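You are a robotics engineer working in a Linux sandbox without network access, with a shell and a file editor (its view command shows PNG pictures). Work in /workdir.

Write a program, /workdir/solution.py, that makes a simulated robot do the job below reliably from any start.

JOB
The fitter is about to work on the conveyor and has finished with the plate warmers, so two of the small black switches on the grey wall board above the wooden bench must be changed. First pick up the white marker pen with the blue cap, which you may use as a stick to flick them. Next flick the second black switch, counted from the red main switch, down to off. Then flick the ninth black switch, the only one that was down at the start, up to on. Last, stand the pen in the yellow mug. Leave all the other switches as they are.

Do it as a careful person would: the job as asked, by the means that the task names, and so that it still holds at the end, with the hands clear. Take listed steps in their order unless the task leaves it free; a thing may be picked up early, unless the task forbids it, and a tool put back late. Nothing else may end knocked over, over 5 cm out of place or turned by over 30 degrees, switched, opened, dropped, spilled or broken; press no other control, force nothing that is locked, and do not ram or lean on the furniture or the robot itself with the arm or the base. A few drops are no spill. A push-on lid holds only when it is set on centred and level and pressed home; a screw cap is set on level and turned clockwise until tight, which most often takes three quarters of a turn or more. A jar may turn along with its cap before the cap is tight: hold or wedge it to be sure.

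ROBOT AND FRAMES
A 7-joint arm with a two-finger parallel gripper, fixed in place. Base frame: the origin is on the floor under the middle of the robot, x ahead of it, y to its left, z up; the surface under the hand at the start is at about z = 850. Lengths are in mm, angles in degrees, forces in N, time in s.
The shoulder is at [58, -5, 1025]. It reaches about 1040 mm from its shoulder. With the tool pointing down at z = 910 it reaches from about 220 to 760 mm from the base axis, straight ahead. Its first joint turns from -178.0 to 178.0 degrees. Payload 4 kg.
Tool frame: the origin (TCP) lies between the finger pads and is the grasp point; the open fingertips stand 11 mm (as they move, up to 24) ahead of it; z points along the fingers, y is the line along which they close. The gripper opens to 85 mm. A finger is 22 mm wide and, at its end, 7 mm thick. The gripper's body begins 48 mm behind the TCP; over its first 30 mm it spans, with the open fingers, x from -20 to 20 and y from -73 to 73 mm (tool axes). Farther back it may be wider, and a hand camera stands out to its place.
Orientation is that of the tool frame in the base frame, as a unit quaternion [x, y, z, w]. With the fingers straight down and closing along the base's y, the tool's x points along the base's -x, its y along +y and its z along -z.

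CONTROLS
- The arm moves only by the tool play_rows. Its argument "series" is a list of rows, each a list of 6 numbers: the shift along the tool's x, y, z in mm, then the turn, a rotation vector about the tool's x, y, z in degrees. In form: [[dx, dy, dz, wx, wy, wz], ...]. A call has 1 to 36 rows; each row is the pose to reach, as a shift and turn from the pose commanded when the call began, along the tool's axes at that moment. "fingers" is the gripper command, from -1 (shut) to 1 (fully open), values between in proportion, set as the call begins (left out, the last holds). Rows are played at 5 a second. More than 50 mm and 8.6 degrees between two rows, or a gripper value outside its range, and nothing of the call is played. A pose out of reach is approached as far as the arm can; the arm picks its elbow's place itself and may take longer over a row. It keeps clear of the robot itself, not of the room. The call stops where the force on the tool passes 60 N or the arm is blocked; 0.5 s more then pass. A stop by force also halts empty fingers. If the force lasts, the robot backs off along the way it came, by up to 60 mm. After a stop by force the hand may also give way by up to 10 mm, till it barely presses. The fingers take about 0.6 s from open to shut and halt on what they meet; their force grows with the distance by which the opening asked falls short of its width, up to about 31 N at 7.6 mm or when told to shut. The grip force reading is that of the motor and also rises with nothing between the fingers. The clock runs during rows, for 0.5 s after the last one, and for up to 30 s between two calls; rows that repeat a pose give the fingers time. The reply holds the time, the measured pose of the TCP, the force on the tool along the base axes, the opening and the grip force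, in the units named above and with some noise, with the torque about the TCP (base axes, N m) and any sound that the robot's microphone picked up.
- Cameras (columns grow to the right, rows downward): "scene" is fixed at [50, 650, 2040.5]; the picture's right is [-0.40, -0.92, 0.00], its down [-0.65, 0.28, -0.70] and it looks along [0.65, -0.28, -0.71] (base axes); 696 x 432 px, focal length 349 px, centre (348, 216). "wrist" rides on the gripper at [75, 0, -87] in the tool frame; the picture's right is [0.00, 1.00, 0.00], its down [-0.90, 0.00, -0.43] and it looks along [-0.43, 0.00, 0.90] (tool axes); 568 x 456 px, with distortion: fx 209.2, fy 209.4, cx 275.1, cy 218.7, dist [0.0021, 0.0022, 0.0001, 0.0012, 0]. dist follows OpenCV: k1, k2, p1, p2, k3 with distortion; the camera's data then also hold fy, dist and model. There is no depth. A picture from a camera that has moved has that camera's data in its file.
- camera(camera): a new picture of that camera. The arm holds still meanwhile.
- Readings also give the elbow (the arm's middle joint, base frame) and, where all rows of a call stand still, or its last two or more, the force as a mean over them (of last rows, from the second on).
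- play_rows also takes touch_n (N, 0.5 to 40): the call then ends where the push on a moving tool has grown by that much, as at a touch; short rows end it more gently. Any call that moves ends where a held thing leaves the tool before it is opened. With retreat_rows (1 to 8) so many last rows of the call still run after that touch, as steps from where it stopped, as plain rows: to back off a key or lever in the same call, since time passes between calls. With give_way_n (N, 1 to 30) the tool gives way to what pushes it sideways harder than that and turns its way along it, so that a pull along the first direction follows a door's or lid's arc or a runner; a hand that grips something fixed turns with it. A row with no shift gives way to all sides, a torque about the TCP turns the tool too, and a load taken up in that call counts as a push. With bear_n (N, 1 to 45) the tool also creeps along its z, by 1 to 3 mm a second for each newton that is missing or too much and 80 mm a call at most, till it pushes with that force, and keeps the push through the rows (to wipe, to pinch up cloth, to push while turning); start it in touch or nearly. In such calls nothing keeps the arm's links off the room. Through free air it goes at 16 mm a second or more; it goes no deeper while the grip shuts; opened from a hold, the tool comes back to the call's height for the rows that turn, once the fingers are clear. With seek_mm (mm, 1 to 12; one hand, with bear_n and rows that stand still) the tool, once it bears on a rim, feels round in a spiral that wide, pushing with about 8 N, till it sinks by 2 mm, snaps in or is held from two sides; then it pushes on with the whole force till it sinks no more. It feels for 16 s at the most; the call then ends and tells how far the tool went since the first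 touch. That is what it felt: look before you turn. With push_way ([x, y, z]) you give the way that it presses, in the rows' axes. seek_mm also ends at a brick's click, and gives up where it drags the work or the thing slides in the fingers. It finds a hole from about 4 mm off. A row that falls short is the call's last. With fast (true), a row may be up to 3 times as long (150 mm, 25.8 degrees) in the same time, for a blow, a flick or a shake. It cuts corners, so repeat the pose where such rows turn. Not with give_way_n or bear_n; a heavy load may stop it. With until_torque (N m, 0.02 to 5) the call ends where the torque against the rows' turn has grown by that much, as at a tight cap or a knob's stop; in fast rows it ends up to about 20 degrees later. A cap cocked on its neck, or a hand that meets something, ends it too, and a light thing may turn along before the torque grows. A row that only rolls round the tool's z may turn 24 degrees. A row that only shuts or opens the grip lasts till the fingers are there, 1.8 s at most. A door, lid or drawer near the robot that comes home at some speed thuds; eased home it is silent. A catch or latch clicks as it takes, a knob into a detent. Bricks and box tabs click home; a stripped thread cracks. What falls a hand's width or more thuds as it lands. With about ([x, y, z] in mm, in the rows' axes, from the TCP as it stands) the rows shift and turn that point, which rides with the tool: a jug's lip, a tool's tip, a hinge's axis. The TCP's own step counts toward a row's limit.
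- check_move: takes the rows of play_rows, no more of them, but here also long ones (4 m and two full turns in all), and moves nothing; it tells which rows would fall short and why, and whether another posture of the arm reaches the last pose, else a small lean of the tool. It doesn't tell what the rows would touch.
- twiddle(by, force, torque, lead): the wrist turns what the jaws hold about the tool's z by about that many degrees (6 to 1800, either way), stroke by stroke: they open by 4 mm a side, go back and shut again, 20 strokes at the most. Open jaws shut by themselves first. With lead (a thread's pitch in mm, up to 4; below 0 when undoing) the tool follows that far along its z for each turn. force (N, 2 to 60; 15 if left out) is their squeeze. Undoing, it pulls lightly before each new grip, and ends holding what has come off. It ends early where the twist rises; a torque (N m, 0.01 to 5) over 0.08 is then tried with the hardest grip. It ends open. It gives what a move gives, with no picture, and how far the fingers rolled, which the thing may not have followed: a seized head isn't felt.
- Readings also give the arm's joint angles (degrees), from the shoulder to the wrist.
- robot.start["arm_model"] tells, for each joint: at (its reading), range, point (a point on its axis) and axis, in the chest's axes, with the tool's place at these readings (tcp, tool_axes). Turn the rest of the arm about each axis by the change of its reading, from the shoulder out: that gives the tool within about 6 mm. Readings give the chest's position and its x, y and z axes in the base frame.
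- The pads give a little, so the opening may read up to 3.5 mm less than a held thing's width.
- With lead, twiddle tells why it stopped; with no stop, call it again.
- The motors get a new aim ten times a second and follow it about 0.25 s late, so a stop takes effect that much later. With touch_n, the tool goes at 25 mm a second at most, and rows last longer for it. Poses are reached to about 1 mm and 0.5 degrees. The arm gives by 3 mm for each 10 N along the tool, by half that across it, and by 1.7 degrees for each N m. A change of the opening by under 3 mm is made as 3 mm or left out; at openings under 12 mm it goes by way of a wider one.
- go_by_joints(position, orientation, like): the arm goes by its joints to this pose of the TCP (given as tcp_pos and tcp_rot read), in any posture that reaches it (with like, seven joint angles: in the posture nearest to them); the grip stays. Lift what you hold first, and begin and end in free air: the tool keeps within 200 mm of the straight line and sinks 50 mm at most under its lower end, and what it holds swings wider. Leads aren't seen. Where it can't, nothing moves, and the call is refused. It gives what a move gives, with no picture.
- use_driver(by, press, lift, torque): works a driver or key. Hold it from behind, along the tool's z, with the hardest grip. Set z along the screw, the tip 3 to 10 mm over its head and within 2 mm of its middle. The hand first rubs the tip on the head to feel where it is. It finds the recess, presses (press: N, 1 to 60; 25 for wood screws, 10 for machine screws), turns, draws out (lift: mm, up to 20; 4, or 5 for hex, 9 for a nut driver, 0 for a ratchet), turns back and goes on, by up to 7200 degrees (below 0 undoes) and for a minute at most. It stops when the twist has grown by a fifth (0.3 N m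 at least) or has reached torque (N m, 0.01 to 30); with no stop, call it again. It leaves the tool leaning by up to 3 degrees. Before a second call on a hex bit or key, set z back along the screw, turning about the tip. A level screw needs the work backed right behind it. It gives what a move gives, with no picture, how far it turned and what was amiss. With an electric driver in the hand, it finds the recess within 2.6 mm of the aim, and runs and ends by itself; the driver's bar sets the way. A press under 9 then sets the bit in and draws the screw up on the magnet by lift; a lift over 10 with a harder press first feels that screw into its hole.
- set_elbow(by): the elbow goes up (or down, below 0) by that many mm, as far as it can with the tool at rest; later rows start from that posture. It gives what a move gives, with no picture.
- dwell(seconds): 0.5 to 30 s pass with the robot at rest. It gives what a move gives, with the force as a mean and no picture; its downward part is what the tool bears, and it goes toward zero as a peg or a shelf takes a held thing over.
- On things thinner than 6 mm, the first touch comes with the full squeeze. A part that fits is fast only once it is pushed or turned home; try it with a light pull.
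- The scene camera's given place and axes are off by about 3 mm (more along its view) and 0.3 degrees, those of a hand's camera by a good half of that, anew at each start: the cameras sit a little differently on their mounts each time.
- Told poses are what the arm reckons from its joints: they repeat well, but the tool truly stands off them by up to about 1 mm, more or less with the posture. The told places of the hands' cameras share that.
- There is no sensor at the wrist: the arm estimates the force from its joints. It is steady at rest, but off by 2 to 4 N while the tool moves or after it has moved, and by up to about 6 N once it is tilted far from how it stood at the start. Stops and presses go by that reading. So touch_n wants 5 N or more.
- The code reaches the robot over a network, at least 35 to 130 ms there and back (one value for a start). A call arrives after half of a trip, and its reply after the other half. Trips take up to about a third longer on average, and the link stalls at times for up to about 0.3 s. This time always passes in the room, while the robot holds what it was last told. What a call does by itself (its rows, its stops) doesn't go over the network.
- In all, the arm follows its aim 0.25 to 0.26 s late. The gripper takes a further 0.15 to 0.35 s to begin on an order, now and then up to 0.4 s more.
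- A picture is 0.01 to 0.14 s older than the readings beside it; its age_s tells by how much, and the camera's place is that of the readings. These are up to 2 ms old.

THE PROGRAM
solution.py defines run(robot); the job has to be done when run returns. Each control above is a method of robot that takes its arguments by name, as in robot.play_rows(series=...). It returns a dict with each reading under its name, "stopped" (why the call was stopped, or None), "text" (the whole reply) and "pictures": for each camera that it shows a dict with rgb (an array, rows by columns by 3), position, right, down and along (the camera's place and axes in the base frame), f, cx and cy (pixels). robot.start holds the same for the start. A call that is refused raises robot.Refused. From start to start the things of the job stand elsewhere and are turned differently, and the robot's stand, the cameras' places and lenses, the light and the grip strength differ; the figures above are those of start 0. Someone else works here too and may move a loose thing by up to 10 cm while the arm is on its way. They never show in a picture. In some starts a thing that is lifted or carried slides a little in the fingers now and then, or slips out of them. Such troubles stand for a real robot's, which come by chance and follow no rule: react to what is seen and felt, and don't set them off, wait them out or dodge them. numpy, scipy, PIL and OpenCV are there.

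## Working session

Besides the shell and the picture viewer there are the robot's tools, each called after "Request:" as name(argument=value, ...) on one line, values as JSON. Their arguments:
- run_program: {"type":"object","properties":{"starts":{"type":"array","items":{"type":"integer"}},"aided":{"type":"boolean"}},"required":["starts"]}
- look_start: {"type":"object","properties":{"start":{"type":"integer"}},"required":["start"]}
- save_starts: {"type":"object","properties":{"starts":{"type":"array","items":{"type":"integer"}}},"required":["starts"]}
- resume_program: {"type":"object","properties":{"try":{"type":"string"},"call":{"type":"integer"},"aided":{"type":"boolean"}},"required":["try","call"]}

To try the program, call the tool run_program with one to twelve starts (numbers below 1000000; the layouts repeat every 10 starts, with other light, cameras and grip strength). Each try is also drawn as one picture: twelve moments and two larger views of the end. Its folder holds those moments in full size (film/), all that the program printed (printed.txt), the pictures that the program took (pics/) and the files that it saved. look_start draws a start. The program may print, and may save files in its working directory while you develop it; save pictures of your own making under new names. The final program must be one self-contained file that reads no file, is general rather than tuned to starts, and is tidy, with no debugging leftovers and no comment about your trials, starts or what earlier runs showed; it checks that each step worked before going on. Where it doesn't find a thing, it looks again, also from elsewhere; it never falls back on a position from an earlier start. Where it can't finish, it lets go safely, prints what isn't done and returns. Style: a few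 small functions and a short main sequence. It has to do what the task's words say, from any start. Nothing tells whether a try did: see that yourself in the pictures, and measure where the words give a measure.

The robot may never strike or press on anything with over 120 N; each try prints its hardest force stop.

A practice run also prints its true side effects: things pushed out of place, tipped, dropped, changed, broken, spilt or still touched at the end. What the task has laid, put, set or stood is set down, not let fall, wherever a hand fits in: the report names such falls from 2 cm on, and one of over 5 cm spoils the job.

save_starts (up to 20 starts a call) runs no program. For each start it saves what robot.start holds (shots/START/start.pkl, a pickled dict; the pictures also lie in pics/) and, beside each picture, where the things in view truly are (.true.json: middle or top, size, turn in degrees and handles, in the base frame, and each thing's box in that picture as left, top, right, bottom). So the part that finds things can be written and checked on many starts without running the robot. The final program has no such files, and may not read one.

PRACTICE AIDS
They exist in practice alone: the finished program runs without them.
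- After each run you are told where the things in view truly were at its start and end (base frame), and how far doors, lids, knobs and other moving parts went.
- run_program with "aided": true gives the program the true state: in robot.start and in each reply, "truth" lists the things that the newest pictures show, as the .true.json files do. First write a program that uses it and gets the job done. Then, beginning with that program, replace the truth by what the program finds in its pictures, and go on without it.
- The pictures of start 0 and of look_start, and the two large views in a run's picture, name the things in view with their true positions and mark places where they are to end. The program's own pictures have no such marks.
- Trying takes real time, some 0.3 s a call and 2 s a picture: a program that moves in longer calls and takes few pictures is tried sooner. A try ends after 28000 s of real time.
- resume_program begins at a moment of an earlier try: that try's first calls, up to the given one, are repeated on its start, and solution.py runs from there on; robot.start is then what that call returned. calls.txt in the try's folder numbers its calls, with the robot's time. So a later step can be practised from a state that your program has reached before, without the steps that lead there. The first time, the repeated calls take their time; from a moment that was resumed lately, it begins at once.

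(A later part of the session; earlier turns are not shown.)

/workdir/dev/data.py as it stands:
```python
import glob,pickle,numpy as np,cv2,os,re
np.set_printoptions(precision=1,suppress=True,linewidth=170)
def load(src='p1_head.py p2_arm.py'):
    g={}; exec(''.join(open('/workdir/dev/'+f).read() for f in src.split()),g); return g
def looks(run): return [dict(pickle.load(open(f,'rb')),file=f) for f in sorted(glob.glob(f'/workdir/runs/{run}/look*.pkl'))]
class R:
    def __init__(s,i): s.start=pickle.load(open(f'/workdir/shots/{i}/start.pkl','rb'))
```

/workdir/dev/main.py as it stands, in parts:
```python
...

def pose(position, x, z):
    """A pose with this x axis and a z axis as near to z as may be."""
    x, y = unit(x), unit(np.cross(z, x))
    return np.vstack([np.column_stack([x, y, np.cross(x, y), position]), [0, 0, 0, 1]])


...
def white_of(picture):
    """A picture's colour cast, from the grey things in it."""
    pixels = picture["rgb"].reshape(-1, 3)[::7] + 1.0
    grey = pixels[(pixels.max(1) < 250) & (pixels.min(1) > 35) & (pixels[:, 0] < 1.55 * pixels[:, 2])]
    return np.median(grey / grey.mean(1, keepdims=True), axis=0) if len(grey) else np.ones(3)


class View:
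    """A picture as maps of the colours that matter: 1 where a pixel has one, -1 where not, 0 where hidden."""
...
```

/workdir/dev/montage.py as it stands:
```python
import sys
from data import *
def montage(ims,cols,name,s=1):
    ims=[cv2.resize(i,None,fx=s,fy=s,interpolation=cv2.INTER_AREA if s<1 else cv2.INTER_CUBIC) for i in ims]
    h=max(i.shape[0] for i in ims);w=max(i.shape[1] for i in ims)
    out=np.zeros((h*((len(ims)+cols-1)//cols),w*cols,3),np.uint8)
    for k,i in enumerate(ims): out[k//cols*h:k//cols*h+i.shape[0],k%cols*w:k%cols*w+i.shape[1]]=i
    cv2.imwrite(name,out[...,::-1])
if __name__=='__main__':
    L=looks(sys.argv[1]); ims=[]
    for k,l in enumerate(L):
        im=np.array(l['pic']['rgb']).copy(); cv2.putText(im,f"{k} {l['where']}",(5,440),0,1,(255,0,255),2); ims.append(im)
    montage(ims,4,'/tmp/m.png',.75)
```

View /tmp/m.png

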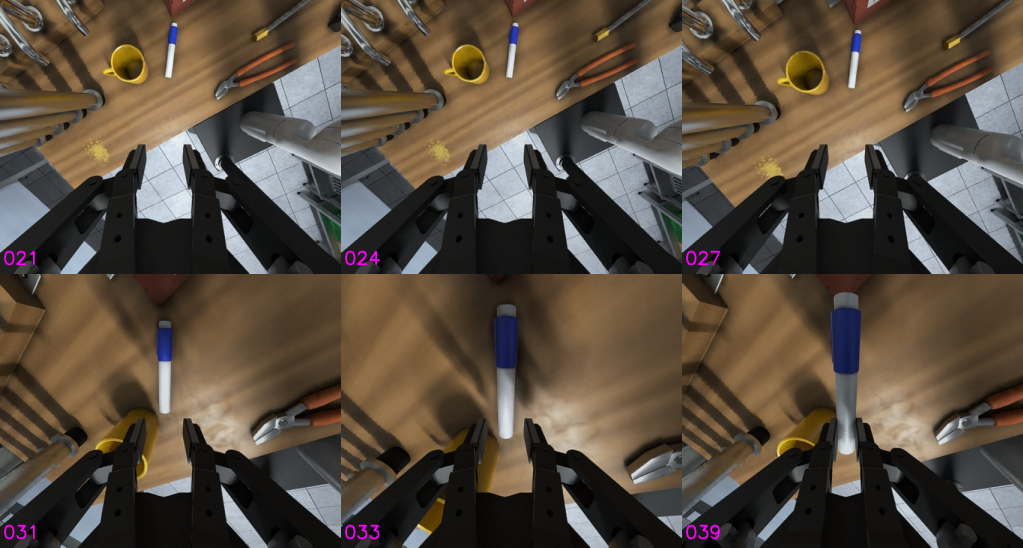

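Request:
run_program(starts=[2016,4130,4131,4132,4133,4134,4135,4136,4137,4138,4139], aided=false)

```text
start 2016: the program ran to its end; ended at 152 s after 109 calls; force stops 0; side effects: none; picture: runs/035_start2016/film.png
truly, at the start (base frame, mm): marker pen middle [515.0, -67.0, 859.0], turned 78.0 degrees; conveyor breaker middle [750.0, 284.0, 1443.0], turned to 60.0 degrees (shut 0.0, open 60.0); warmers breaker middle [750.0, -122.0, 1427.0], turned to -0.0 degrees (shut 0.0, open 60.0); mug middle [382.0, 234.0, 896.0], turned 127.0 degrees; standpipe middle [530.0, 295.0, 985.0], turned 0.0 degrees; cold tap middle [699.0, 185.0, 936.0], turned -90.0 degrees; test pump lever middle [680.0, -223.0, 1160.0], turned to -0.0 degrees (shut 0.0, open 30.0); standpipe middle [530.0, 370.0, 985.0], turned 0.0 degrees; water pump pliers middle [360.0, -149.0, 858.0], turned 85.0 degrees; hot tap middle [699.0, 295.0, 936.0], turned -90.0 degrees; cutlery breaker middle [750.0, 52.0, 1443.0], turned to 60.0 degrees (shut 0.0, open 60.0); glasswashers breaker middle [750.0, 110.0, 1443.0], turned to 60.0 degrees (shut 0.0, open 60.0); lift breaker middle [750.0, -6.0, 1443.0], turned to 60.0 degrees (shut 0.0, open 60.0); extractor breaker middle [750.0, 168.0, 1443.0], turned to 60.0 degrees (shut 0.0, open 60.0); potwash breaker middle [750.0, -64.0, 1443.0], turned to 60.0 degrees (shut 0.0, open 60.0); standpipe middle [530.0, 445.0, 985.0], turned 0.0 degrees
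truly, at the end (base frame, mm): marker pen middle [395.0, 236.0, 921.0], turned -95.0 degrees; conveyor breaker middle [750.0, 284.0, 1427.0], turned to -0.0 degrees (shut 0.0, open 60.0); warmers breaker middle [750.0, -122.0, 1443.0], turned to 60.0 degrees (shut 0.0, open 60.0); mug middle [382.0, 234.0, 896.0], turned 127.0 degrees; standpipe middle [530.0, 295.0, 985.0], turned 0.0 degrees; water pump pliers middle [360.0, -149.0, 858.0], turned 85.0 degrees; standpipe middle [530.0, 370.0, 985.0], turned 0.0 degrees; standpipe middle [530.0, 445.0, 985.0], turned 0.0 degrees; cold tap middle [699.0, 185.0, 936.0], turned -90.0 degrees
truly, parts that move: conveyor breaker turns from 0 (shut) to 60 (open) degrees: 60 at the start, -0 to 60 on the way, -0 at the end; warmers breaker turns from 0 (shut) to 60 (open) degrees: -0 at the start, -0 to 60 on the way, 60 at the end; test pump lever turns from 0 (shut) to 30 (open) degrees: -0 at the start, -0 to -0 on the way, -0 at the end; cutlery breaker turns from 0 (shut) to 60 (open) degrees: 60 at the start, 60 to 60 on the way, 60 at the end; glasswashers breaker turns from 0 (shut) to 60 (open) degrees: 60 at the start, 60 to 60 on the way, 60 at the end; lift breaker turns from 0 (shut) to 60 (open) degrees: 60 at the start, 60 to 60 on the way, 60 at the end; extractor breaker turns from 0 (shut) to 60 (open) degrees: 60 at the start, 60 to 60 on the way, 60 at the end; potwash breaker turns from 0 (shut) to 60 (open) degrees: 60 at the start, 60 to 60 on the way, 60 at the end
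Done: second switch off, ninth switch on, pen in the mug.

start 4130: the program ran to its end; ended at 153 s after 110 calls; force stops 0; side effects: none; picture: runs/035_start4130/film.png
truly, at the start (base frame, mm): marker pen middle [436.0, -65.0, 859.0], turned -153.0 degrees; conveyor breaker middle [650.0, 334.0, 1443.0], turned to 60.0 degrees (shut 0.0, open 60.0); warmers breaker middle [650.0, -72.0, 1427.0], turned to -0.0 degrees (shut 0.0, open 60.0); mug middle [382.0, 186.0, 896.0], turned 53.0 degrees; test pump lever middle [580.0, -173.0, 1160.0], turned to -0.0 degrees (shut 0.0, open 30.0); cold tap middle [599.0, 235.0, 936.0], turned -90.0 degrees; standpipe middle [430.0, 345.0, 985.0], turned 0.0 degrees; hot tap middle [599.0, 345.0, 936.0], turned -90.0 degrees; cutlery breaker middle [650.0, 102.0, 1443.0], turned to 60.0 degrees (shut 0.0, open 60.0); lift breaker middle [650.0, 44.0, 1443.0], turned to 60.0 degrees (shut 0.0, open 60.0); glasswashers breaker middle [650.0, 160.0, 1443.0], turned to 60.0 degrees (shut 0.0, open 60.0); potwash breaker middle [650.0, -14.0, 1443.0], turned to 60.0 degrees (shut 0.0, open 60.0); standpipe middle [430.0, 420.0, 985.0], turned 0.0 degrees; extractor breaker middle [650.0, 218.0, 1443.0], turned to 60.0 degrees (shut 0.0, open 60.0); water pump pliers middle [260.0, -99.0, 858.0], turned 85.0 degrees; disposer breaker middle [650.0, 276.0, 1443.0], turned to 60.0 degrees (shut 0.0, open 60.0)
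truly, at the end (base frame, mm): marker pen middle [371.0, 189.0, 922.0], turned -85.0 degrees; conveyor breaker middle [650.0, 334.0, 1427.0], turned to -0.0 degrees (shut 0.0, open 60.0); warmers breaker middle [650.0, -72.0, 1443.0], turned to 60.0 degrees (shut 0.0, open 60.0); mug middle [382.0, 186.0, 896.0], turned 52.0 degrees; water pump pliers middle [260.0, -99.0, 858.0], turned 85.0 degrees; test pump lever middle [580.0, -173.0, 1160.0], turned to -0.0 degrees (shut 0.0, open 30.0); standpipe middle [430.0, 345.0, 985.0], turned 0.0 degrees; cold tap middle [599.0, 235.0, 936.0], turned -90.0 degrees; test pump bleed switch middle [489.0, -270.0, 900.0], turned to -0.0 degrees (shut 0.0, open 90.0); standpipe middle [430.0, 420.0, 985.0], turned 0.0 degrees
truly, parts that move: conveyor breaker turns from 0 (shut) to 60 (open) degrees: 60 at the start, -0 to 60 on the way, -0 at the end; warmers breaker turns from 0 (shut) to 60 (open) degrees: -0 at the start, -0 to 60 on the way, 60 at the end; test pump lever turns from 0 (shut) to 30 (open) degrees: -0 at the start, -0 to -0 on the way, -0 at the end; cutlery breaker turns from 0 (shut) to 60 (open) degrees: 60 at the start, 60 to 60 on the way, 60 at the end; lift breaker turns from 0 (shut) to 60 (open) degrees: 60 at the start, 60 to 60 on the way, 60 at the end; glasswashers breaker turns from 0 (shut) to 60 (open) degrees: 60 at the start, 60 to 60 on the way, 60 at the end; potwash breaker turns from 0 (shut) to 60 (open) degrees: 60 at the start, 60 to 60 on the way, 60 at the end; extractor breaker turns from 0 (shut) to 60 (open) degrees: 60 at the start, 60 to 60 on the way, 60 at the end
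Done: second switch off, ninth switch on, pen in the mug.

start 4131: the program ran to its end; ended at 161 s after 109 calls; force stops 0; side effects: none; picture: runs/035_start4131/film.png
truly, at the start (base frame, mm): marker pen middle [473.0, 116.0, 859.0], turned -123.0 degrees; conveyor breaker middle [700.0, 334.0, 1443.0], turned to 60.0 degrees (shut 0.0, open 60.0); warmers breaker middle [700.0, -72.0, 1427.0], turned to -0.0 degrees (shut 0.0, open 60.0); mug middle [334.0, 394.0, 896.0], turned 165.0 degrees; test pump lever middle [630.0, -173.0, 1160.0], turned to -0.0 degrees (shut 0.0, open 30.0); test pump bleed switch middle [539.0, -270.0, 900.0], turned to -0.0 degrees (shut 0.0, open 90.0); water pump pliers middle [310.0, -99.0, 858.0], turned 85.0 degrees; bench breaker middle [700.0, -130.0, 1443.0], turned to 60.0 degrees (shut 0.0, open 60.0); potwash breaker middle [700.0, -14.0, 1443.0], turned to 60.0 degrees (shut 0.0, open 60.0); crushers breaker middle [700.0, -188.0, 1443.0], turned to 60.0 degrees (shut 0.0, open 60.0); tape measure middle [320.0, -350.0, 883.0], turned -60.0 degrees; lift breaker middle [700.0, 44.0, 1443.0], turned to 60.0 degrees (shut 0.0, open 60.0); baler breaker middle [700.0, -246.0, 1443.0], turned to 60.0 degrees (shut 0.0, open 60.0); cold tap middle [649.0, 235.0, 936.0], turned -90.0 degrees; cutlery breaker middle [700.0, 102.0, 1443.0], turned to 60.0 degrees (shut 0.0, open 60.0)
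truly, at the end (base frame, mm): marker pen middle [346.0, 403.0, 921.0], turned -73.0 degrees; conveyor breaker middle [700.0, 334.0, 1427.0], turned to -0.0 degrees (shut 0.0, open 60.0); warmers breaker middle [700.0, -72.0, 1443.0], turned to 60.0 degrees (shut 0.0, open 60.0); mug middle [334.0, 394.0, 896.0], turned 165.0 degrees; standpipe middle [480.0, 345.0, 985.0], turned 0.0 degrees; standpipe middle [480.0, 420.0, 985.0], turned 0.0 degrees; standpipe middle [480.0, 495.0, 985.0], turned 0.0 degrees; cold tap middle [649.0, 235.0, 936.0], turned -90.0 degrees; hot tap middle [649.0, 345.0, 936.0], turned -90.0 degrees; standpipe middle [480.0, 570.0, 985.0], turned 0.0 degrees; cold tap middle [649.0, 455.0, 936.0], turned -90.0 degrees; water pump pliers middle [310.0, -99.0, 858.0], turned 85.0 degrees
truly, parts that move: conveyor breaker turns from 0 (shut) to 60 (open) degrees: 60 at the start, -0 to 60 on the way, -0 at the end; warmers breaker turns from 0 (shut) to 60 (open) degrees: -0 at the start, -0 to 60 on the way, 60 at the end; test pump lever turns from 0 (shut) to 30 (open) degrees: -0 at the start, -0 to -0 on the way, -0 at the end; test pump bleed switch turns from 0 (shut) to 90 (open) degrees: -0 at the start, -0 to -0 on the way, -0 at the end; bench breaker turns from 0 (shut) to 60 (open) degrees: 60 at the start, 60 to 60 on the way, 60 at the end; potwash breaker turns from 0 (shut) to 60 (open) degrees: 60 at the start, 60 to 60 on the way, 60 at the end; crushers breaker turns from 0 (shut) to 60 (open) degrees: 60 at the start, 60 to 60 on the way, 60 at the end; lift breaker turns from 0 (shut) to 60 (open) degrees: 60 at the start, 60 to 60 on the way, 60 at the end
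Done: second switch off, ninth switch on, pen in the mug.

start 4132: the program ran to its end; ended at 411 s after 248 calls; force stops 0; side effects: none; picture: runs/035_start4132/film.png
truly, at the start (base frame, mm): marker pen middle [66.0, -461.0, 859.0], turned -161.0 degrees; warmers breaker middle [28.0, -650.0, 1427.0], turned to -0.0 degrees (shut 0.0, open 60.0); mug middle [449.0, -274.0, 896.0], turned 102.0 degrees; standpipe middle [445.0, -430.0, 985.0], turned -90.0 degrees; standpipe middle [520.0, -430.0, 985.0], turned -90.0 degrees
truly, at the end (base frame, mm): marker pen middle [452.0, -306.0, 921.0], turned 92.0 degrees; conveyor breaker middle [434.0, -650.0, 1427.0], turned to 0.0 degrees (shut 0.0, open 60.0); warmers breaker middle [28.0, -650.0, 1443.0], turned to 60.0 degrees (shut 0.0, open 60.0); mug middle [449.0, -274.0, 896.0], turned 102.0 degrees; standpipe middle [445.0, -430.0, 985.0], turned -90.0 degrees; standpipe middle [520.0, -430.0, 985.0], turned -90.0 degrees; standpipe middle [595.0, -430.0, 985.0], turned -90.0 degrees; standpipe middle [670.0, -430.0, 985.0], turned -90.0 degrees
truly, parts that move: warmers breaker turns from 0 (shut) to 60 (open) degrees: -0 at the start, -0 to 60 on the way, 60 at the end; glasswashers breaker turns from 0 (shut) to 60 (open) degrees: 60 at the start, 60 to 60 on the way, 60 at the end; cutlery breaker turns from 0 (shut) to 60 (open) degrees: 60 at the start, 60 to 60 on the way, 60 at the end; lift breaker turns from 0 (shut) to 60 (open) degrees: 60 at the start, 60 to 60 on the way, 60 at the end; potwash breaker turns from 0 (shut) to 60 (open) degrees: 60 at the start, 60 to 60 on the way, 60 at the end; bench breaker turns from 0 (shut) to 60 (open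) degrees: 60 at the start, 60 to 60 on the way, 60 at the end; conveyor breaker turns from 0 (shut) to 60 (open) degrees: 60 at the start, 0 to 60 on the way, 0 at the end; extractor breaker turns from 0 (shut) to 60 (open) degrees: 60 at the start, 60 to 60 on the way, 60 at the end
Trouble: the pen did not reach the mug's floor.
Trouble: the pen did not reach the mug's floor.
Trouble: the pen did not reach the mug's floor.
Done: second switch off, ninth switch on, pen in the mug.

start 4133: the program ran to its end; ended at 163 s after 113 calls; force stops 0; side effects: none; picture: runs/035_start4133/film.png
truly, at the start (base frame, mm): marker pen middle [498.0, 17.0, 859.0], turned 168.0 degrees; conveyor breaker middle [750.0, 234.0, 1443.0], turned to 60.0 degrees (shut 0.0, open 60.0); warmers breaker middle [750.0, -172.0, 1427.0], turned to -0.0 degrees (shut 0.0, open 60.0); mug middle [381.0, 301.0, 896.0], turned 163.0 degrees; standpipe middle [530.0, 245.0, 985.0], turned 0.0 degrees; standpipe middle [530.0, 320.0, 985.0], turned 0.0 degrees; water pump pliers middle [360.0, -199.0, 858.0], turned 85.0 degrees; cold tap middle [699.0, 135.0, 936.0], turned -90.0 degrees; standpipe middle [530.0, 395.0, 985.0], turned 0.0 degrees; test pump lever middle [680.0, -273.0, 1160.0], turned to -0.0 degrees (shut 0.0, open 30.0)
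truly, at the end (base frame, mm): marker pen middle [403.0, 306.0, 918.0], turned -96.0 degrees; conveyor breaker middle [750.0, 234.0, 1427.0], turned to -0.0 degrees (shut 0.0, open 60.0); warmers breaker middle [750.0, -172.0, 1443.0], turned to 60.0 degrees (shut 0.0, open 60.0); mug middle [381.0, 301.0, 896.0], turned 163.0 degrees; standpipe middle [530.0, 245.0, 985.0], turned 0.0 degrees; standpipe middle [530.0, 320.0, 985.0], turned 0.0 degrees; standpipe middle [530.0, 395.0, 985.0], turned 0.0 degrees; standpipe middle [530.0, 470.0, 985.0], turned 0.0 degrees; cold tap middle [699.0, 135.0, 936.0], turned -90.0 degrees; hot tap middle [699.0, 245.0, 936.0], turned -90.0 degrees
truly, parts that move: conveyor breaker turns from 0 (shut) to 60 (open) degrees: 60 at the start, -0 to 60 on the way, -0 at the end; warmers breaker turns from 0 (shut) to 60 (open) degrees: -0 at the start, -0 to 60 on the way, 60 at the end; test pump lever turns from 0 (shut) to 30 (open) degrees: -0 at the start, -0 to -0 on the way, -0 at the end; disposer breaker turns from 0 (shut) to 60 (open) degrees: 60 at the start, 60 to 60 on the way, 60 at the end; extractor breaker turns from 0 (shut) to 60 (open) degrees: 60 at the start, 60 to 60 on the way, 60 at the end; glasswashers breaker turns from 0 (shut) to 60 (open) degrees: 60 at the start, 60 to 60 on the way, 60 at the end; dishwasher breaker turns from 0 (shut) to 60 (open) degrees: 60 at the start, 60 to 60 on the way, 60 at the end; cutlery breaker turns from 0 (shut) to 60 (open) degrees: 60 at the start, 60 to 60 on the way, 60 at the end
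Done: second switch off, ninth switch on, pen in the mug.

start 4134: the program ran to its end; ended at 155 s after 113 calls; force stops 0; side effects: none; picture: runs/035_start4134/film.png
truly, at the start (base frame, mm): marker pen middle [428.0, 183.0, 859.0], turned -37.0 degrees; conveyor breaker middle [650.0, 434.0, 1443.0], turned to 60.0 degrees (shut 0.0, open 60.0); warmers breaker middle [650.0, 28.0, 1427.0], turned to -0.0 degrees (shut 0.0, open 60.0); mug middle [443.0, 311.0, 896.0], turned 71.0 degrees; test pump lever middle [580.0, -73.0, 1160.0], turned to -0.0 degrees (shut 0.0, open 30.0); water pump pliers middle [260.0, 1.0, 858.0], turned 85.0 degrees; test pump bleed switch middle [489.0, -170.0, 900.0], turned to -0.0 degrees (shut 0.0, open 90.0); tape measure middle [270.0, -250.0, 883.0], turned -60.0 degrees; bench breaker middle [650.0, -30.0, 1443.0], turned to 60.0 degrees (shut 0.0, open 60.0); crushers breaker middle [650.0, -88.0, 1443.0], turned to 60.0 degrees (shut 0.0, open 60.0); baler breaker middle [650.0, -146.0, 1443.0], turned to 60.0 degrees (shut 0.0, open 60.0); potwash breaker middle [650.0, 86.0, 1443.0], turned to 60.0 degrees (shut 0.0, open 60.0)
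truly, at the end (base frame, mm): marker pen middle [452.0, 289.0, 921.0], turned 161.0 degrees; conveyor breaker middle [650.0, 434.0, 1427.0], turned to -0.0 degrees (shut 0.0, open 60.0); warmers breaker middle [650.0, 28.0, 1443.0], turned to 60.0 degrees (shut 0.0, open 60.0); mug middle [443.0, 311.0, 896.0], turned 71.0 degrees; test pump lever middle [580.0, -73.0, 1160.0], turned to -0.0 degrees (shut 0.0, open 30.0); cold tap middle [599.0, 335.0, 936.0], turned -90.0 degrees; standpipe middle [430.0, 445.0, 985.0], turned 0.0 degrees; water pump pliers middle [260.0, 1.0, 858.0], turned 85.0 degrees; test pump bleed switch middle [489.0, -170.0, 900.0], turned to -0.0 degrees (shut 0.0, open 90.0); hot tap middle [599.0, 445.0, 936.0], turned -90.0 degrees; lift breaker middle [650.0, 144.0, 1443.0], turned to 60.0 degrees (shut 0.0, open 60.0); cutlery breaker middle [650.0, 202.0, 1443.0], turned to 60.0 degrees (shut 0.0, open 60.0); potwash breaker middle [650.0, 86.0, 1443.0], turned to 60.0 degrees (shut 0.0, open 60.0); standpipe middle [430.0, 520.0, 985.0], turned 0.0 degrees; glasswashers breaker middle [650.0, 260.0, 1443.0], turned to 60.0 degrees (shut 0.0, open 60.0); extractor breaker middle [650.0, 318.0, 1443.0], turned to 60.0 degrees (shut 0.0, open 60.0)
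truly, parts that move: conveyor breaker turns from 0 (shut) to 60 (open) degrees: 60 at the start, -0 to 60 on the way, -0 at the end; warmers breaker turns from 0 (shut) to 60 (open) degrees: -0 at the start, -0 to 60 on the way, 60 at the end; test pump lever turns from 0 (shut) to 30 (open) degrees: -0 at the start, -0 to -0 on the way, -0 at the end; test pump bleed switch turns from 0 (shut) to 90 (open) degrees: -0 at the start, -0 to -0 on the way, -0 at the end; bench breaker turns from 0 (shut) to 60 (open) degrees: 60 at the start, 60 to 60 on the way, 60 at the end; crushers breaker turns from 0 (shut) to 60 (open) degrees: 60 at the start, 60 to 60 on the way, 60 at the end; baler breaker turns from 0 (shut) to 60 (open) degrees: 60 at the start, 60 to 60 on the way, 60 at the end; potwash breaker turns from 0 (shut) to 60 (open) degrees: 60 at the start, 60 to 60 on the way, 60 at the end
Done: second switch off, ninth switch on, pen in the mug.

start 4135: the program ran to its end; ended at 148 s after 108 calls; force stops 0; side effects: none; picture: runs/035_start4135/film.png
truly, at the start (base frame, mm): marker pen middle [475.0, 32.0, 859.0], turned -4.0 degrees; conveyor breaker middle [750.0, 234.0, 1443.0], turned to 60.0 degrees (shut 0.0, open 60.0); warmers breaker middle [750.0, -172.0, 1427.0], turned to -0.0 degrees (shut 0.0, open 60.0); mug middle [417.0, 285.0, 896.0], turned 137.0 degrees; standpipe middle [530.0, 245.0, 985.0], turned 0.0 degrees; standpipe middle [530.0, 320.0, 985.0], turned 0.0 degrees; water pump pliers middle [360.0, -199.0, 858.0], turned 85.0 degrees; cold tap middle [699.0, 135.0, 936.0], turned -90.0 degrees; standpipe middle [530.0, 395.0, 985.0], turned 0.0 degrees; test pump lever middle [680.0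, -273.0, 1160.0], turned to -0.0 degrees (shut 0.0, open 30.0)
truly, at the end (base frame, mm): marker pen middle [429.0, 290.0, 921.0], turned -100.0 degrees; conveyor breaker middle [750.0, 234.0, 1427.0], turned to -0.0 degrees (shut 0.0, open 60.0); warmers breaker middle [750.0, -172.0, 1443.0], turned to 60.0 degrees (shut 0.0, open 60.0); mug middle [417.0, 285.0, 896.0], turned 137.0 degrees; standpipe middle [530.0, 245.0, 985.0], turned 0.0 degrees; standpipe middle [530.0, 320.0, 985.0], turned 0.0 degrees; standpipe middle [530.0, 395.0, 985.0], turned 0.0 degrees; standpipe middle [530.0, 470.0, 985.0], turned 0.0 degrees; cold tap middle [699.0, 135.0, 936.0], turned -90.0 degrees; hot tap middle [699.0, 245.0, 936.0], turned -90.0 degrees; water pump pliers middle [360.0, -199.0, 858.0], turned 85.0 degrees
truly, parts that move: conveyor breaker turns from 0 (shut) to 60 (open) degrees: 60 at the start, -0 to 60 on the way, -0 at the end; warmers breaker turns from 0 (shut) to 60 (open) degrees: -0 at the start, -0 to 60 on the way, 60 at the end; test pump lever turns from 0 (shut) to 30 (open) degrees: -0 at the start, -0 to -0 on the way, -0 at the end; top small parts chest drawer slides from 0 (shut) to 315 (open) mm: 0 at the start, 0 to 0 on the way, 0 at the end; extractor breaker turns from 0 (shut) to 60 (open) degrees: 60 at the start, 60 to 60 on the way, 60 at the end; disposer breaker turns from 0 (shut) to 60 (open) degrees: 60 at the start, 60 to 60 on the way, 60 at the end; glasswashers breaker turns from 0 (shut) to 60 (open) degrees: 60 at the start, 60 to 60 on the way, 60 at the end; cutlery breaker turns from 0 (shut) to 60 (open) degrees: 60 at the start, 60 to 60 on the way, 60 at the end
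Done: second switch off, ninth switch on, pen in the mug.

start 4136: the program ran to its end; ended at 145 s after 105 calls; force stops 0; side effects: none; picture: runs/035_start4136/film.png
truly, at the start (base frame, mm): marker pen middle [515.0, -67.0, 859.0], turned 78.0 degrees; conveyor breaker middle [750.0, 284.0, 1443.0], turned to 60.0 degrees (shut 0.0, open 60.0); warmers breaker middle [750.0, -122.0, 1427.0], turned to -0.0 degrees (shut 0.0, open 60.0); mug middle [382.0, 234.0, 896.0], turned 127.0 degrees; standpipe middle [530.0, 295.0, 985.0], turned 0.0 degrees; cold tap middle [699.0, 185.0, 936.0], turned -90.0 degrees; test pump lever middle [680.0, -223.0, 1160.0], turned to -0.0 degrees (shut 0.0, open 30.0); standpipe middle [530.0, 370.0, 985.0], turned 0.0 degrees; water pump pliers middle [360.0, -149.0, 858.0], turned 85.0 degrees; hot tap middle [699.0, 295.0, 936.0], turned -90.0 degrees; cutlery breaker middle [750.0, 52.0, 1443.0], turned to 60.0 degrees (shut 0.0, open 60.0); glasswashers breaker middle [750.0, 110.0, 1443.0], turned to 60.0 degrees (shut 0.0, open 60.0); lift breaker middle [750.0, -6.0, 1443.0], turned to 60.0 degrees (shut 0.0, open 60.0); extractor breaker middle [750.0, 168.0, 1443.0], turned to 60.0 degrees (shut 0.0, open 60.0); potwash breaker middle [750.0, -64.0, 1443.0], turned to 60.0 degrees (shut 0.0, open 60.0); standpipe middle [530.0, 445.0, 985.0], turned 0.0 degrees
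truly, at the end (base frame, mm): marker pen middle [396.0, 236.0, 921.0], turned -96.0 degrees; conveyor breaker middle [750.0, 284.0, 1427.0], turned to -0.0 degrees (shut 0.0, open 60.0); warmers breaker middle [750.0, -122.0, 1443.0], turned to 60.0 degrees (shut 0.0, open 60.0); mug middle [382.0, 234.0, 896.0], turned 127.0 degrees; standpipe middle [530.0, 295.0, 985.0], turned 0.0 degrees; water pump pliers middle [360.0, -149.0, 858.0], turned 85.0 degrees; standpipe middle [530.0, 370.0, 985.0], turned 0.0 degrees; standpipe middle [530.0, 445.0, 985.0], turned 0.0 degrees; cold tap middle [699.0, 185.0, 936.0], turned -90.0 degrees
truly, parts that move: conveyor breaker turns from 0 (shut) to 60 (open) degrees: 60 at the start, -0 to 60 on the way, -0 at the end; warmers breaker turns from 0 (shut) to 60 (open) degrees: -0 at the start, -0 to 60 on the way, 60 at the end; test pump lever turns from 0 (shut) to 30 (open) degrees: -0 at the start, -0 to -0 on the way, -0 at the end; cutlery breaker turns from 0 (shut) to 60 (open) degrees: 60 at the start, 60 to 60 on the way, 60 at the end; glasswashers breaker turns from 0 (shut) to 60 (open) degrees: 60 at the start, 60 to 60 on the way, 60 at the end; lift breaker turns from 0 (shut) to 60 (open) degrees: 60 at the start, 60 to 60 on the way, 60 at the end; extractor breaker turns from 0 (shut) to 60 (open) degrees: 60 at the start, 60 to 60 on the way, 60 at the end; potwash breaker turns from 0 (shut) to 60 (open) degrees: 60 at the start, 60 to 60 on the way, 60 at the end
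Done: second switch off, ninth switch on, pen in the mug.

start 4137: the program ran to its end; ended at 170 s after 117 calls; force stops 0; side effects: none; picture: runs/035_start4137/film.png
truly, at the start (base frame, mm): marker pen middle [479.0, -18.0, 859.0], turned 112.0 degrees; conveyor breaker middle [700.0, 284.0, 1443.0], turned to 60.0 degrees (shut 0.0, open 60.0); warmers breaker middle [700.0, -122.0, 1427.0], turned to -0.0 degrees (shut 0.0, open 60.0); mug middle [430.0, 164.0, 896.0], turned 102.0 degrees; standpipe middle [480.0, 295.0, 985.0], turned 0.0 degrees; cold tap middle [649.0, 185.0, 936.0], turned -90.0 degrees; test pump lever middle [630.0, -223.0, 1160.0], turned to -0.0 degrees (shut 0.0, open 30.0); standpipe middle [480.0, 370.0, 985.0], turned 0.0 degrees; hot tap middle [649.0, 295.0, 936.0], turned -90.0 degrees; cutlery breaker middle [700.0, 52.0, 1443.0], turned to 60.0 degrees (shut 0.0, open 60.0); glasswashers breaker middle [700.0, 110.0, 1443.0], turned to 60.0 degrees (shut 0.0, open 60.0); lift breaker middle [700.0, -6.0, 1443.0], turned to 60.0 degrees (shut 0.0, open 60.0); water pump pliers middle [310.0, -149.0, 858.0], turned 85.0 degrees; extractor breaker middle [700.0, 168.0, 1443.0], turned to 60.0 degrees (shut 0.0, open 60.0); potwash breaker middle [700.0, -64.0, 1443.0], turned to 60.0 degrees (shut 0.0, open 60.0); disposer breaker middle [700.0, 226.0, 1443.0], turned to 60.0 degrees (shut 0.0, open 60.0)
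truly, at the end (base frame, mm): marker pen middle [431.0, 163.0, 921.0], turned -83.0 degrees; conveyor breaker middle [700.0, 284.0, 1427.0], turned to -0.0 degrees (shut 0.0, open 60.0); warmers breaker middle [700.0, -122.0, 1443.0], turned to 60.0 degrees (shut 0.0, open 60.0); mug middle [430.0, 164.0, 896.0], turned 102.0 degrees; standpipe middle [480.0, 295.0, 985.0], turned 0.0 degrees; water pump pliers middle [310.0, -149.0, 858.0], turned 85.0 degrees; standpipe middle [480.0, 370.0, 985.0], turned 0.0 degrees; cold tap middle [649.0, 185.0, 936.0], turned -90.0 degrees; test pump lever middle [630.0, -223.0, 1160.0], turned to -0.0 degrees (shut 0.0, open 30.0); standpipe middle [480.0, 445.0, 985.0], turned 0.0 degrees
truly, parts that move: conveyor breaker turns from 0 (shut) to 60 (open) degrees: 60 at the start, -0 to 60 on the way, -0 at the end; warmers breaker turns from 0 (shut) to 60 (open) degrees: -0 at the start, -0 to 60 on the way, 60 at the end; test pump lever turns from 0 (shut) to 30 (open) degrees: -0 at the start, -0 to -0 on the way, -0 at the end; cutlery breaker turns from 0 (shut) to 60 (open) degrees: 60 at the start, 60 to 60 on the way, 60 at the end; glasswashers breaker turns from 0 (shut) to 60 (open) degrees: 60 at the start, 60 to 60 on the way, 60 at the end; lift breaker turns from 0 (shut) to 60 (open) degrees: 60 at the start, 60 to 60 on the way, 60 at the end; extractor breaker turns from 0 (shut) to 60 (open) degrees: 60 at the start, 60 to 60 on the way, 60 at the end; potwash breaker turns from 0 (shut) to 60 (open) degrees: 60 at the start, 60 to 60 on the way, 60 at the end
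Done: second switch off, ninth switch on, pen in the mug.

start 4138: the program ran to its end; ended at 148 s after 103 calls; force stops 0; side effects: none; picture: runs/035_start4138/film.png
truly, at the start (base frame, mm): marker pen middle [499.0, -7.0, 859.0], turned 37.0 degrees; conveyor breaker middle [750.0, 234.0, 1443.0], turned to 60.0 degrees (shut 0.0, open 60.0); warmers breaker middle [750.0, -172.0, 1427.0], turned to -0.0 degrees (shut 0.0, open 60.0); mug middle [418.0, 230.0, 896.0], turned 44.0 degrees; standpipe middle [530.0, 245.0, 985.0], turned 0.0 degrees; water pump pliers middle [360.0, -199.0, 858.0], turned 85.0 degrees; standpipe middle [530.0, 320.0, 985.0], turned 0.0 degrees; cold tap middle [699.0, 135.0, 936.0], turned -90.0 degrees; test pump lever middle [680.0, -273.0, 1160.0], turned to -0.0 degrees (shut 0.0, open 30.0); standpipe middle [530.0, 395.0, 985.0], turned 0.0 degrees
truly, at the end (base frame, mm): marker pen middle [408.0, 232.0, 920.0], turned -91.0 degrees; conveyor breaker middle [750.0, 234.0, 1427.0], turned to -0.0 degrees (shut 0.0, open 60.0); warmers breaker middle [750.0, -172.0, 1443.0], turned to 60.0 degrees (shut 0.0, open 60.0); mug middle [418.0, 230.0, 896.0], turned 44.0 degrees; standpipe middle [530.0, 245.0, 985.0], turned 0.0 degrees; standpipe middle [530.0, 320.0, 985.0], turned 0.0 degrees; standpipe middle [530.0, 395.0, 985.0], turned 0.0 degrees; water pump pliers middle [360.0, -199.0, 858.0], turned 85.0 degrees; cold tap middle [699.0, 135.0, 936.0], turned -90.0 degrees; standpipe middle [530.0, 470.0, 985.0], turned 0.0 degrees; hot tap middle [699.0, 245.0, 936.0], turned -90.0 degrees
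truly, parts that move: conveyor breaker turns from 0 (shut) to 60 (open) degrees: 60 at the start, -0 to 60 on the way, -0 at the end; warmers breaker turns from 0 (shut) to 60 (open) degrees: -0 at the start, -0 to 60 on the way, 60 at the end; test pump lever turns from 0 (shut) to 30 (open) degrees: -0 at the start, -0 to -0 on the way, -0 at the end; extractor breaker turns from 0 (shut) to 60 (open) degrees: 60 at the start, 60 to 60 on the way, 60 at the end; disposer breaker turns from 0 (shut) to 60 (open) degrees: 60 at the start, 60 to 60 on the way, 60 at the end; glasswashers breaker turns from 0 (shut) to 60 (open) degrees: 60 at the start, 60 to 60 on the way, 60 at the end; cutlery breaker turns from 0 (shut) to 60 (open) degrees: 60 at the start, 60 to 60 on the way, 60 at the end; dishwasher breaker turns from 0 (shut) to 60 (open) degrees: 60 at the start, 60 to 60 on the way, 60 at the end
Done: second switch off, ninth switch on, pen in the mug.

start 4139: the program ran to its end; ended at 128 s after 98 calls; force stops 0; side effects: none; picture: runs/035_start4139/film.png
truly, at the start (base frame, mm): marker pen middle [394.0, -229.0, 859.0], turned -56.0 degrees; conveyor breaker middle [696.0, -294.0, 1443.0], turned to 60.0 degrees (shut 0.0, open 60.0); warmers breaker middle [409.0, -581.0, 1427.0], turned to -0.0 degrees (shut 0.0, open 60.0); mug middle [420.0, -21.0, 896.0], turned 133.0 degrees; standpipe middle [548.0, -131.0, 985.0], turned -45.0 degrees; standpipe middle [601.0, -78.0, 985.0], turned -45.0 degrees; standpipe middle [654.0, -25.0, 985.0], turned -45.0 degrees; standpipe middle [707.0, 28.0, 985.0], turned -45.0 degrees; hot tap middle [667.0, -250.0, 936.0], turned -135.0 degrees; cold tap middle [589.0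, -328.0, 936.0], turned -135.0 degrees
truly, at the end (base frame, mm): marker pen middle [447.0, -23.0, 922.0], turned -127.0 degrees; conveyor breaker middle [696.0, -294.0, 1427.0], turned to -0.0 degrees (shut 0.0, open 60.0); mug middle [420.0, -21.0, 896.0], turned 133.0 degrees; standpipe middle [548.0, -131.0, 985.0], turned -45.0 degrees; standpipe middle [601.0, -78.0, 985.0], turned -45.0 degrees; standpipe middle [654.0, -25.0, 985.0], turned -45.0 degrees; standpipe middle [707.0, 28.0, 985.0], turned -45.0 degrees
truly, parts that move: conveyor breaker turns from 0 (shut) to 60 (open) degrees: 60 at the start, -0 to 60 on the way, -0 at the end; warmers breaker turns from 0 (shut) to 60 (open) degrees: -0 at the start, -0 to 60 on the way, 60 at the end; extractor breaker turns from 0 (shut) to 60 (open) degrees: 60 at the start, 60 to 60 on the way, 60 at the end; disposer breaker turns from 0 (shut) to 60 (open) degrees: 60 at the start, 60 to 60 on the way, 60 at the end; dishwasher breaker turns from 0 (shut) to 60 (open) degrees: 60 at the start, 60 to 60 on the way, 60 at the end; main breaker turns from 0 (shut) to 60 (open) degrees: 60 at the start, 60 to 60 on the way, 60 at the end; test pump lever turns from 0 (shut) to 30 (open) degrees: -0 at the start, -0 to -0 on the way, -0 at the end; glasswashers breaker turns from 0 (shut) to 60 (open) degrees: 60 at the start, 60 to 60 on the way, 60 at the end
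Done: second switch off, ninth switch on, pen in the mug.
```

```bash
cd /workdir/dev; cat > t_sunk.py <<'E'
from montage import *
import json
g=load('main.py'); globals().update(g)
def pics(run):
    for f in sorted(glob.glob(f'/workdir/runs/{run}/pics/*wrist.png')):
        j=json.load(open(f[:-4]+'.json')); j=j.get('camera',j)
        yield f,dict(j,rgb=cv2.imread(f)[...,::-1].copy())
if __name__=='__main__':
    ims=[]; P=list(pics('035_start4132')); w=white_of(P[0][1]); print('white',w.round(2).tolist())
    for f,p in P:
        if np.hypot(*(np.array(p['position'][:2])-[452,-291]))<200 and p['position'][2]<1100:
            print(os.path.basename(f),np.array(p['position']),np.array(p['along']).round(2).tolist())
            v=View(p,w); im=p['rgb'].copy(); cv2.putText(im,os.path.basename(f)[:3],(5,440),0,1,(255,0,255),2)
            ims+= [im[60:400,130:430],cv2.cvtColor(((v.maps['yellow']+1)*127).astype(np.uint8),cv2.COLOR_GRAY2RGB)[60:400,130:430]]
    montage(ims,8,'/tmp/m.png',.6)
E
python t_sunk.py; sed -n 84,104p ../runs/035_start4132/calls.txt | tr '\n' ';'; echo; tail -18 ../runs/035_start4132/calls.txt | tr '\n' ';'
```

```text
white [1.03, 1.0, 0.98]
117_wrist.png [ 451.2 -110.9 1048.5] [0.0, -1.0, 0.1]
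120_wrist.png [ 450.7 -181.1 1048.5] [0.0, -1.0, 0.1]
124_wrist.png [ 451.3 -181.2  927.2] [0.0, -1.0, 0.1]
163_wrist.png [ 292.1 -367.6 1053.2] [-0.4, -0.15, -0.9]
165_wrist.png [ 293.  -367.4  987.9] [-0.4, -0.15, -0.9]
171_wrist.png [ 293.9 -367.2 1052.5] [-0.4, -0.15, -0.9]
176_wrist.png [ 496.7 -125.  1036.5] [-0.25, -0.95, 0.19]
179_wrist.png [ 478.9 -193.2 1036.2] [-0.25, -0.95, 0.19]
182_wrist.png [ 478.6 -192.6  915.6] [-0.25, -0.95, 0.19]
216_wrist.png [ 288.9 -370.3 1052.8] [-0.41, -0.15, -0.9]
218_wrist.png [ 290.  -369.8  987.5] [-0.41, -0.15, -0.9]
224_wrist.png [ 289.2 -369.  1052. ] [-0.4, -0.15, -0.9]
229_wrist.png [ 496.3 -123.9 1030.8] [-0.25, -0.94, 0.23]
232_wrist.png [ 478.2 -191.1 1030.2] [-0.25, -0.94, 0.23]
235_wrist.png [ 478.3 -191.1  909.6] [-0.25, -0.94, 0.23]
262_wrist.png [ 295.1 -393.  1054.4] [-0.39, 0.19, -0.9]
265_wrist.png [ 291.9 -399.6  989.8] [-0.39, 0.19, -0.9]
270_wrist.png [ 297.2 -394.2 1053.5] [-0.4, 0.2, -0.9]
275_wrist.png [ 451.9 -116.4 1035.8] [0.0, -0.98, 0.19]
277_wrist.png [ 451.3 -186.6 1036.2] [0.0, -0.98, 0.19]
281_wrist.png [ 451.7 -187.2  915.3] [0.0, -0.98, 0.19]
84 119.5 s play_rows;85 120.5 s play_rows;86 121.9 s play_rows;87 124.0 s go_by_joints;88 126.0 s go_by_joints;89 127.0 s go_by_joints;90 127.8 s play_rows;91 128.0 s camera;92 131.8 s go_by_joints;93 133.8 s go_by_joints;94 136.6 s go_by_joints;95 137.4 s play_rows;96 137.5 s camera;97 139.2 s play_rows;98 139.3 s camera;99 145.7 s play_rows;100 146.6 s play_rows;101 146.7 s camera;102 148.3 s play_rows;103 151.8 s go_by_joints;104 154.0 s go_by_joints;
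231 384.0 s go_by_joints;232 386.4 s go_by_joints;233 388.3 s go_by_joints;234 389.1 s play_rows;235 389.2 s camera;236 390.8 s play_rows;237 390.9 s camera;238 397.3 s play_rows;239 398.1 s play_rows;240 398.2 s camera;241 400.5 s play_rows;242 401.5 s play_rows;243 402.9 s play_rows;244 405.7 s go_by_joints;245 407.8 s go_by_joints;246 409.8 s go_by_joints;247 410.7 s play_rows;248 410.8 s camera;
```

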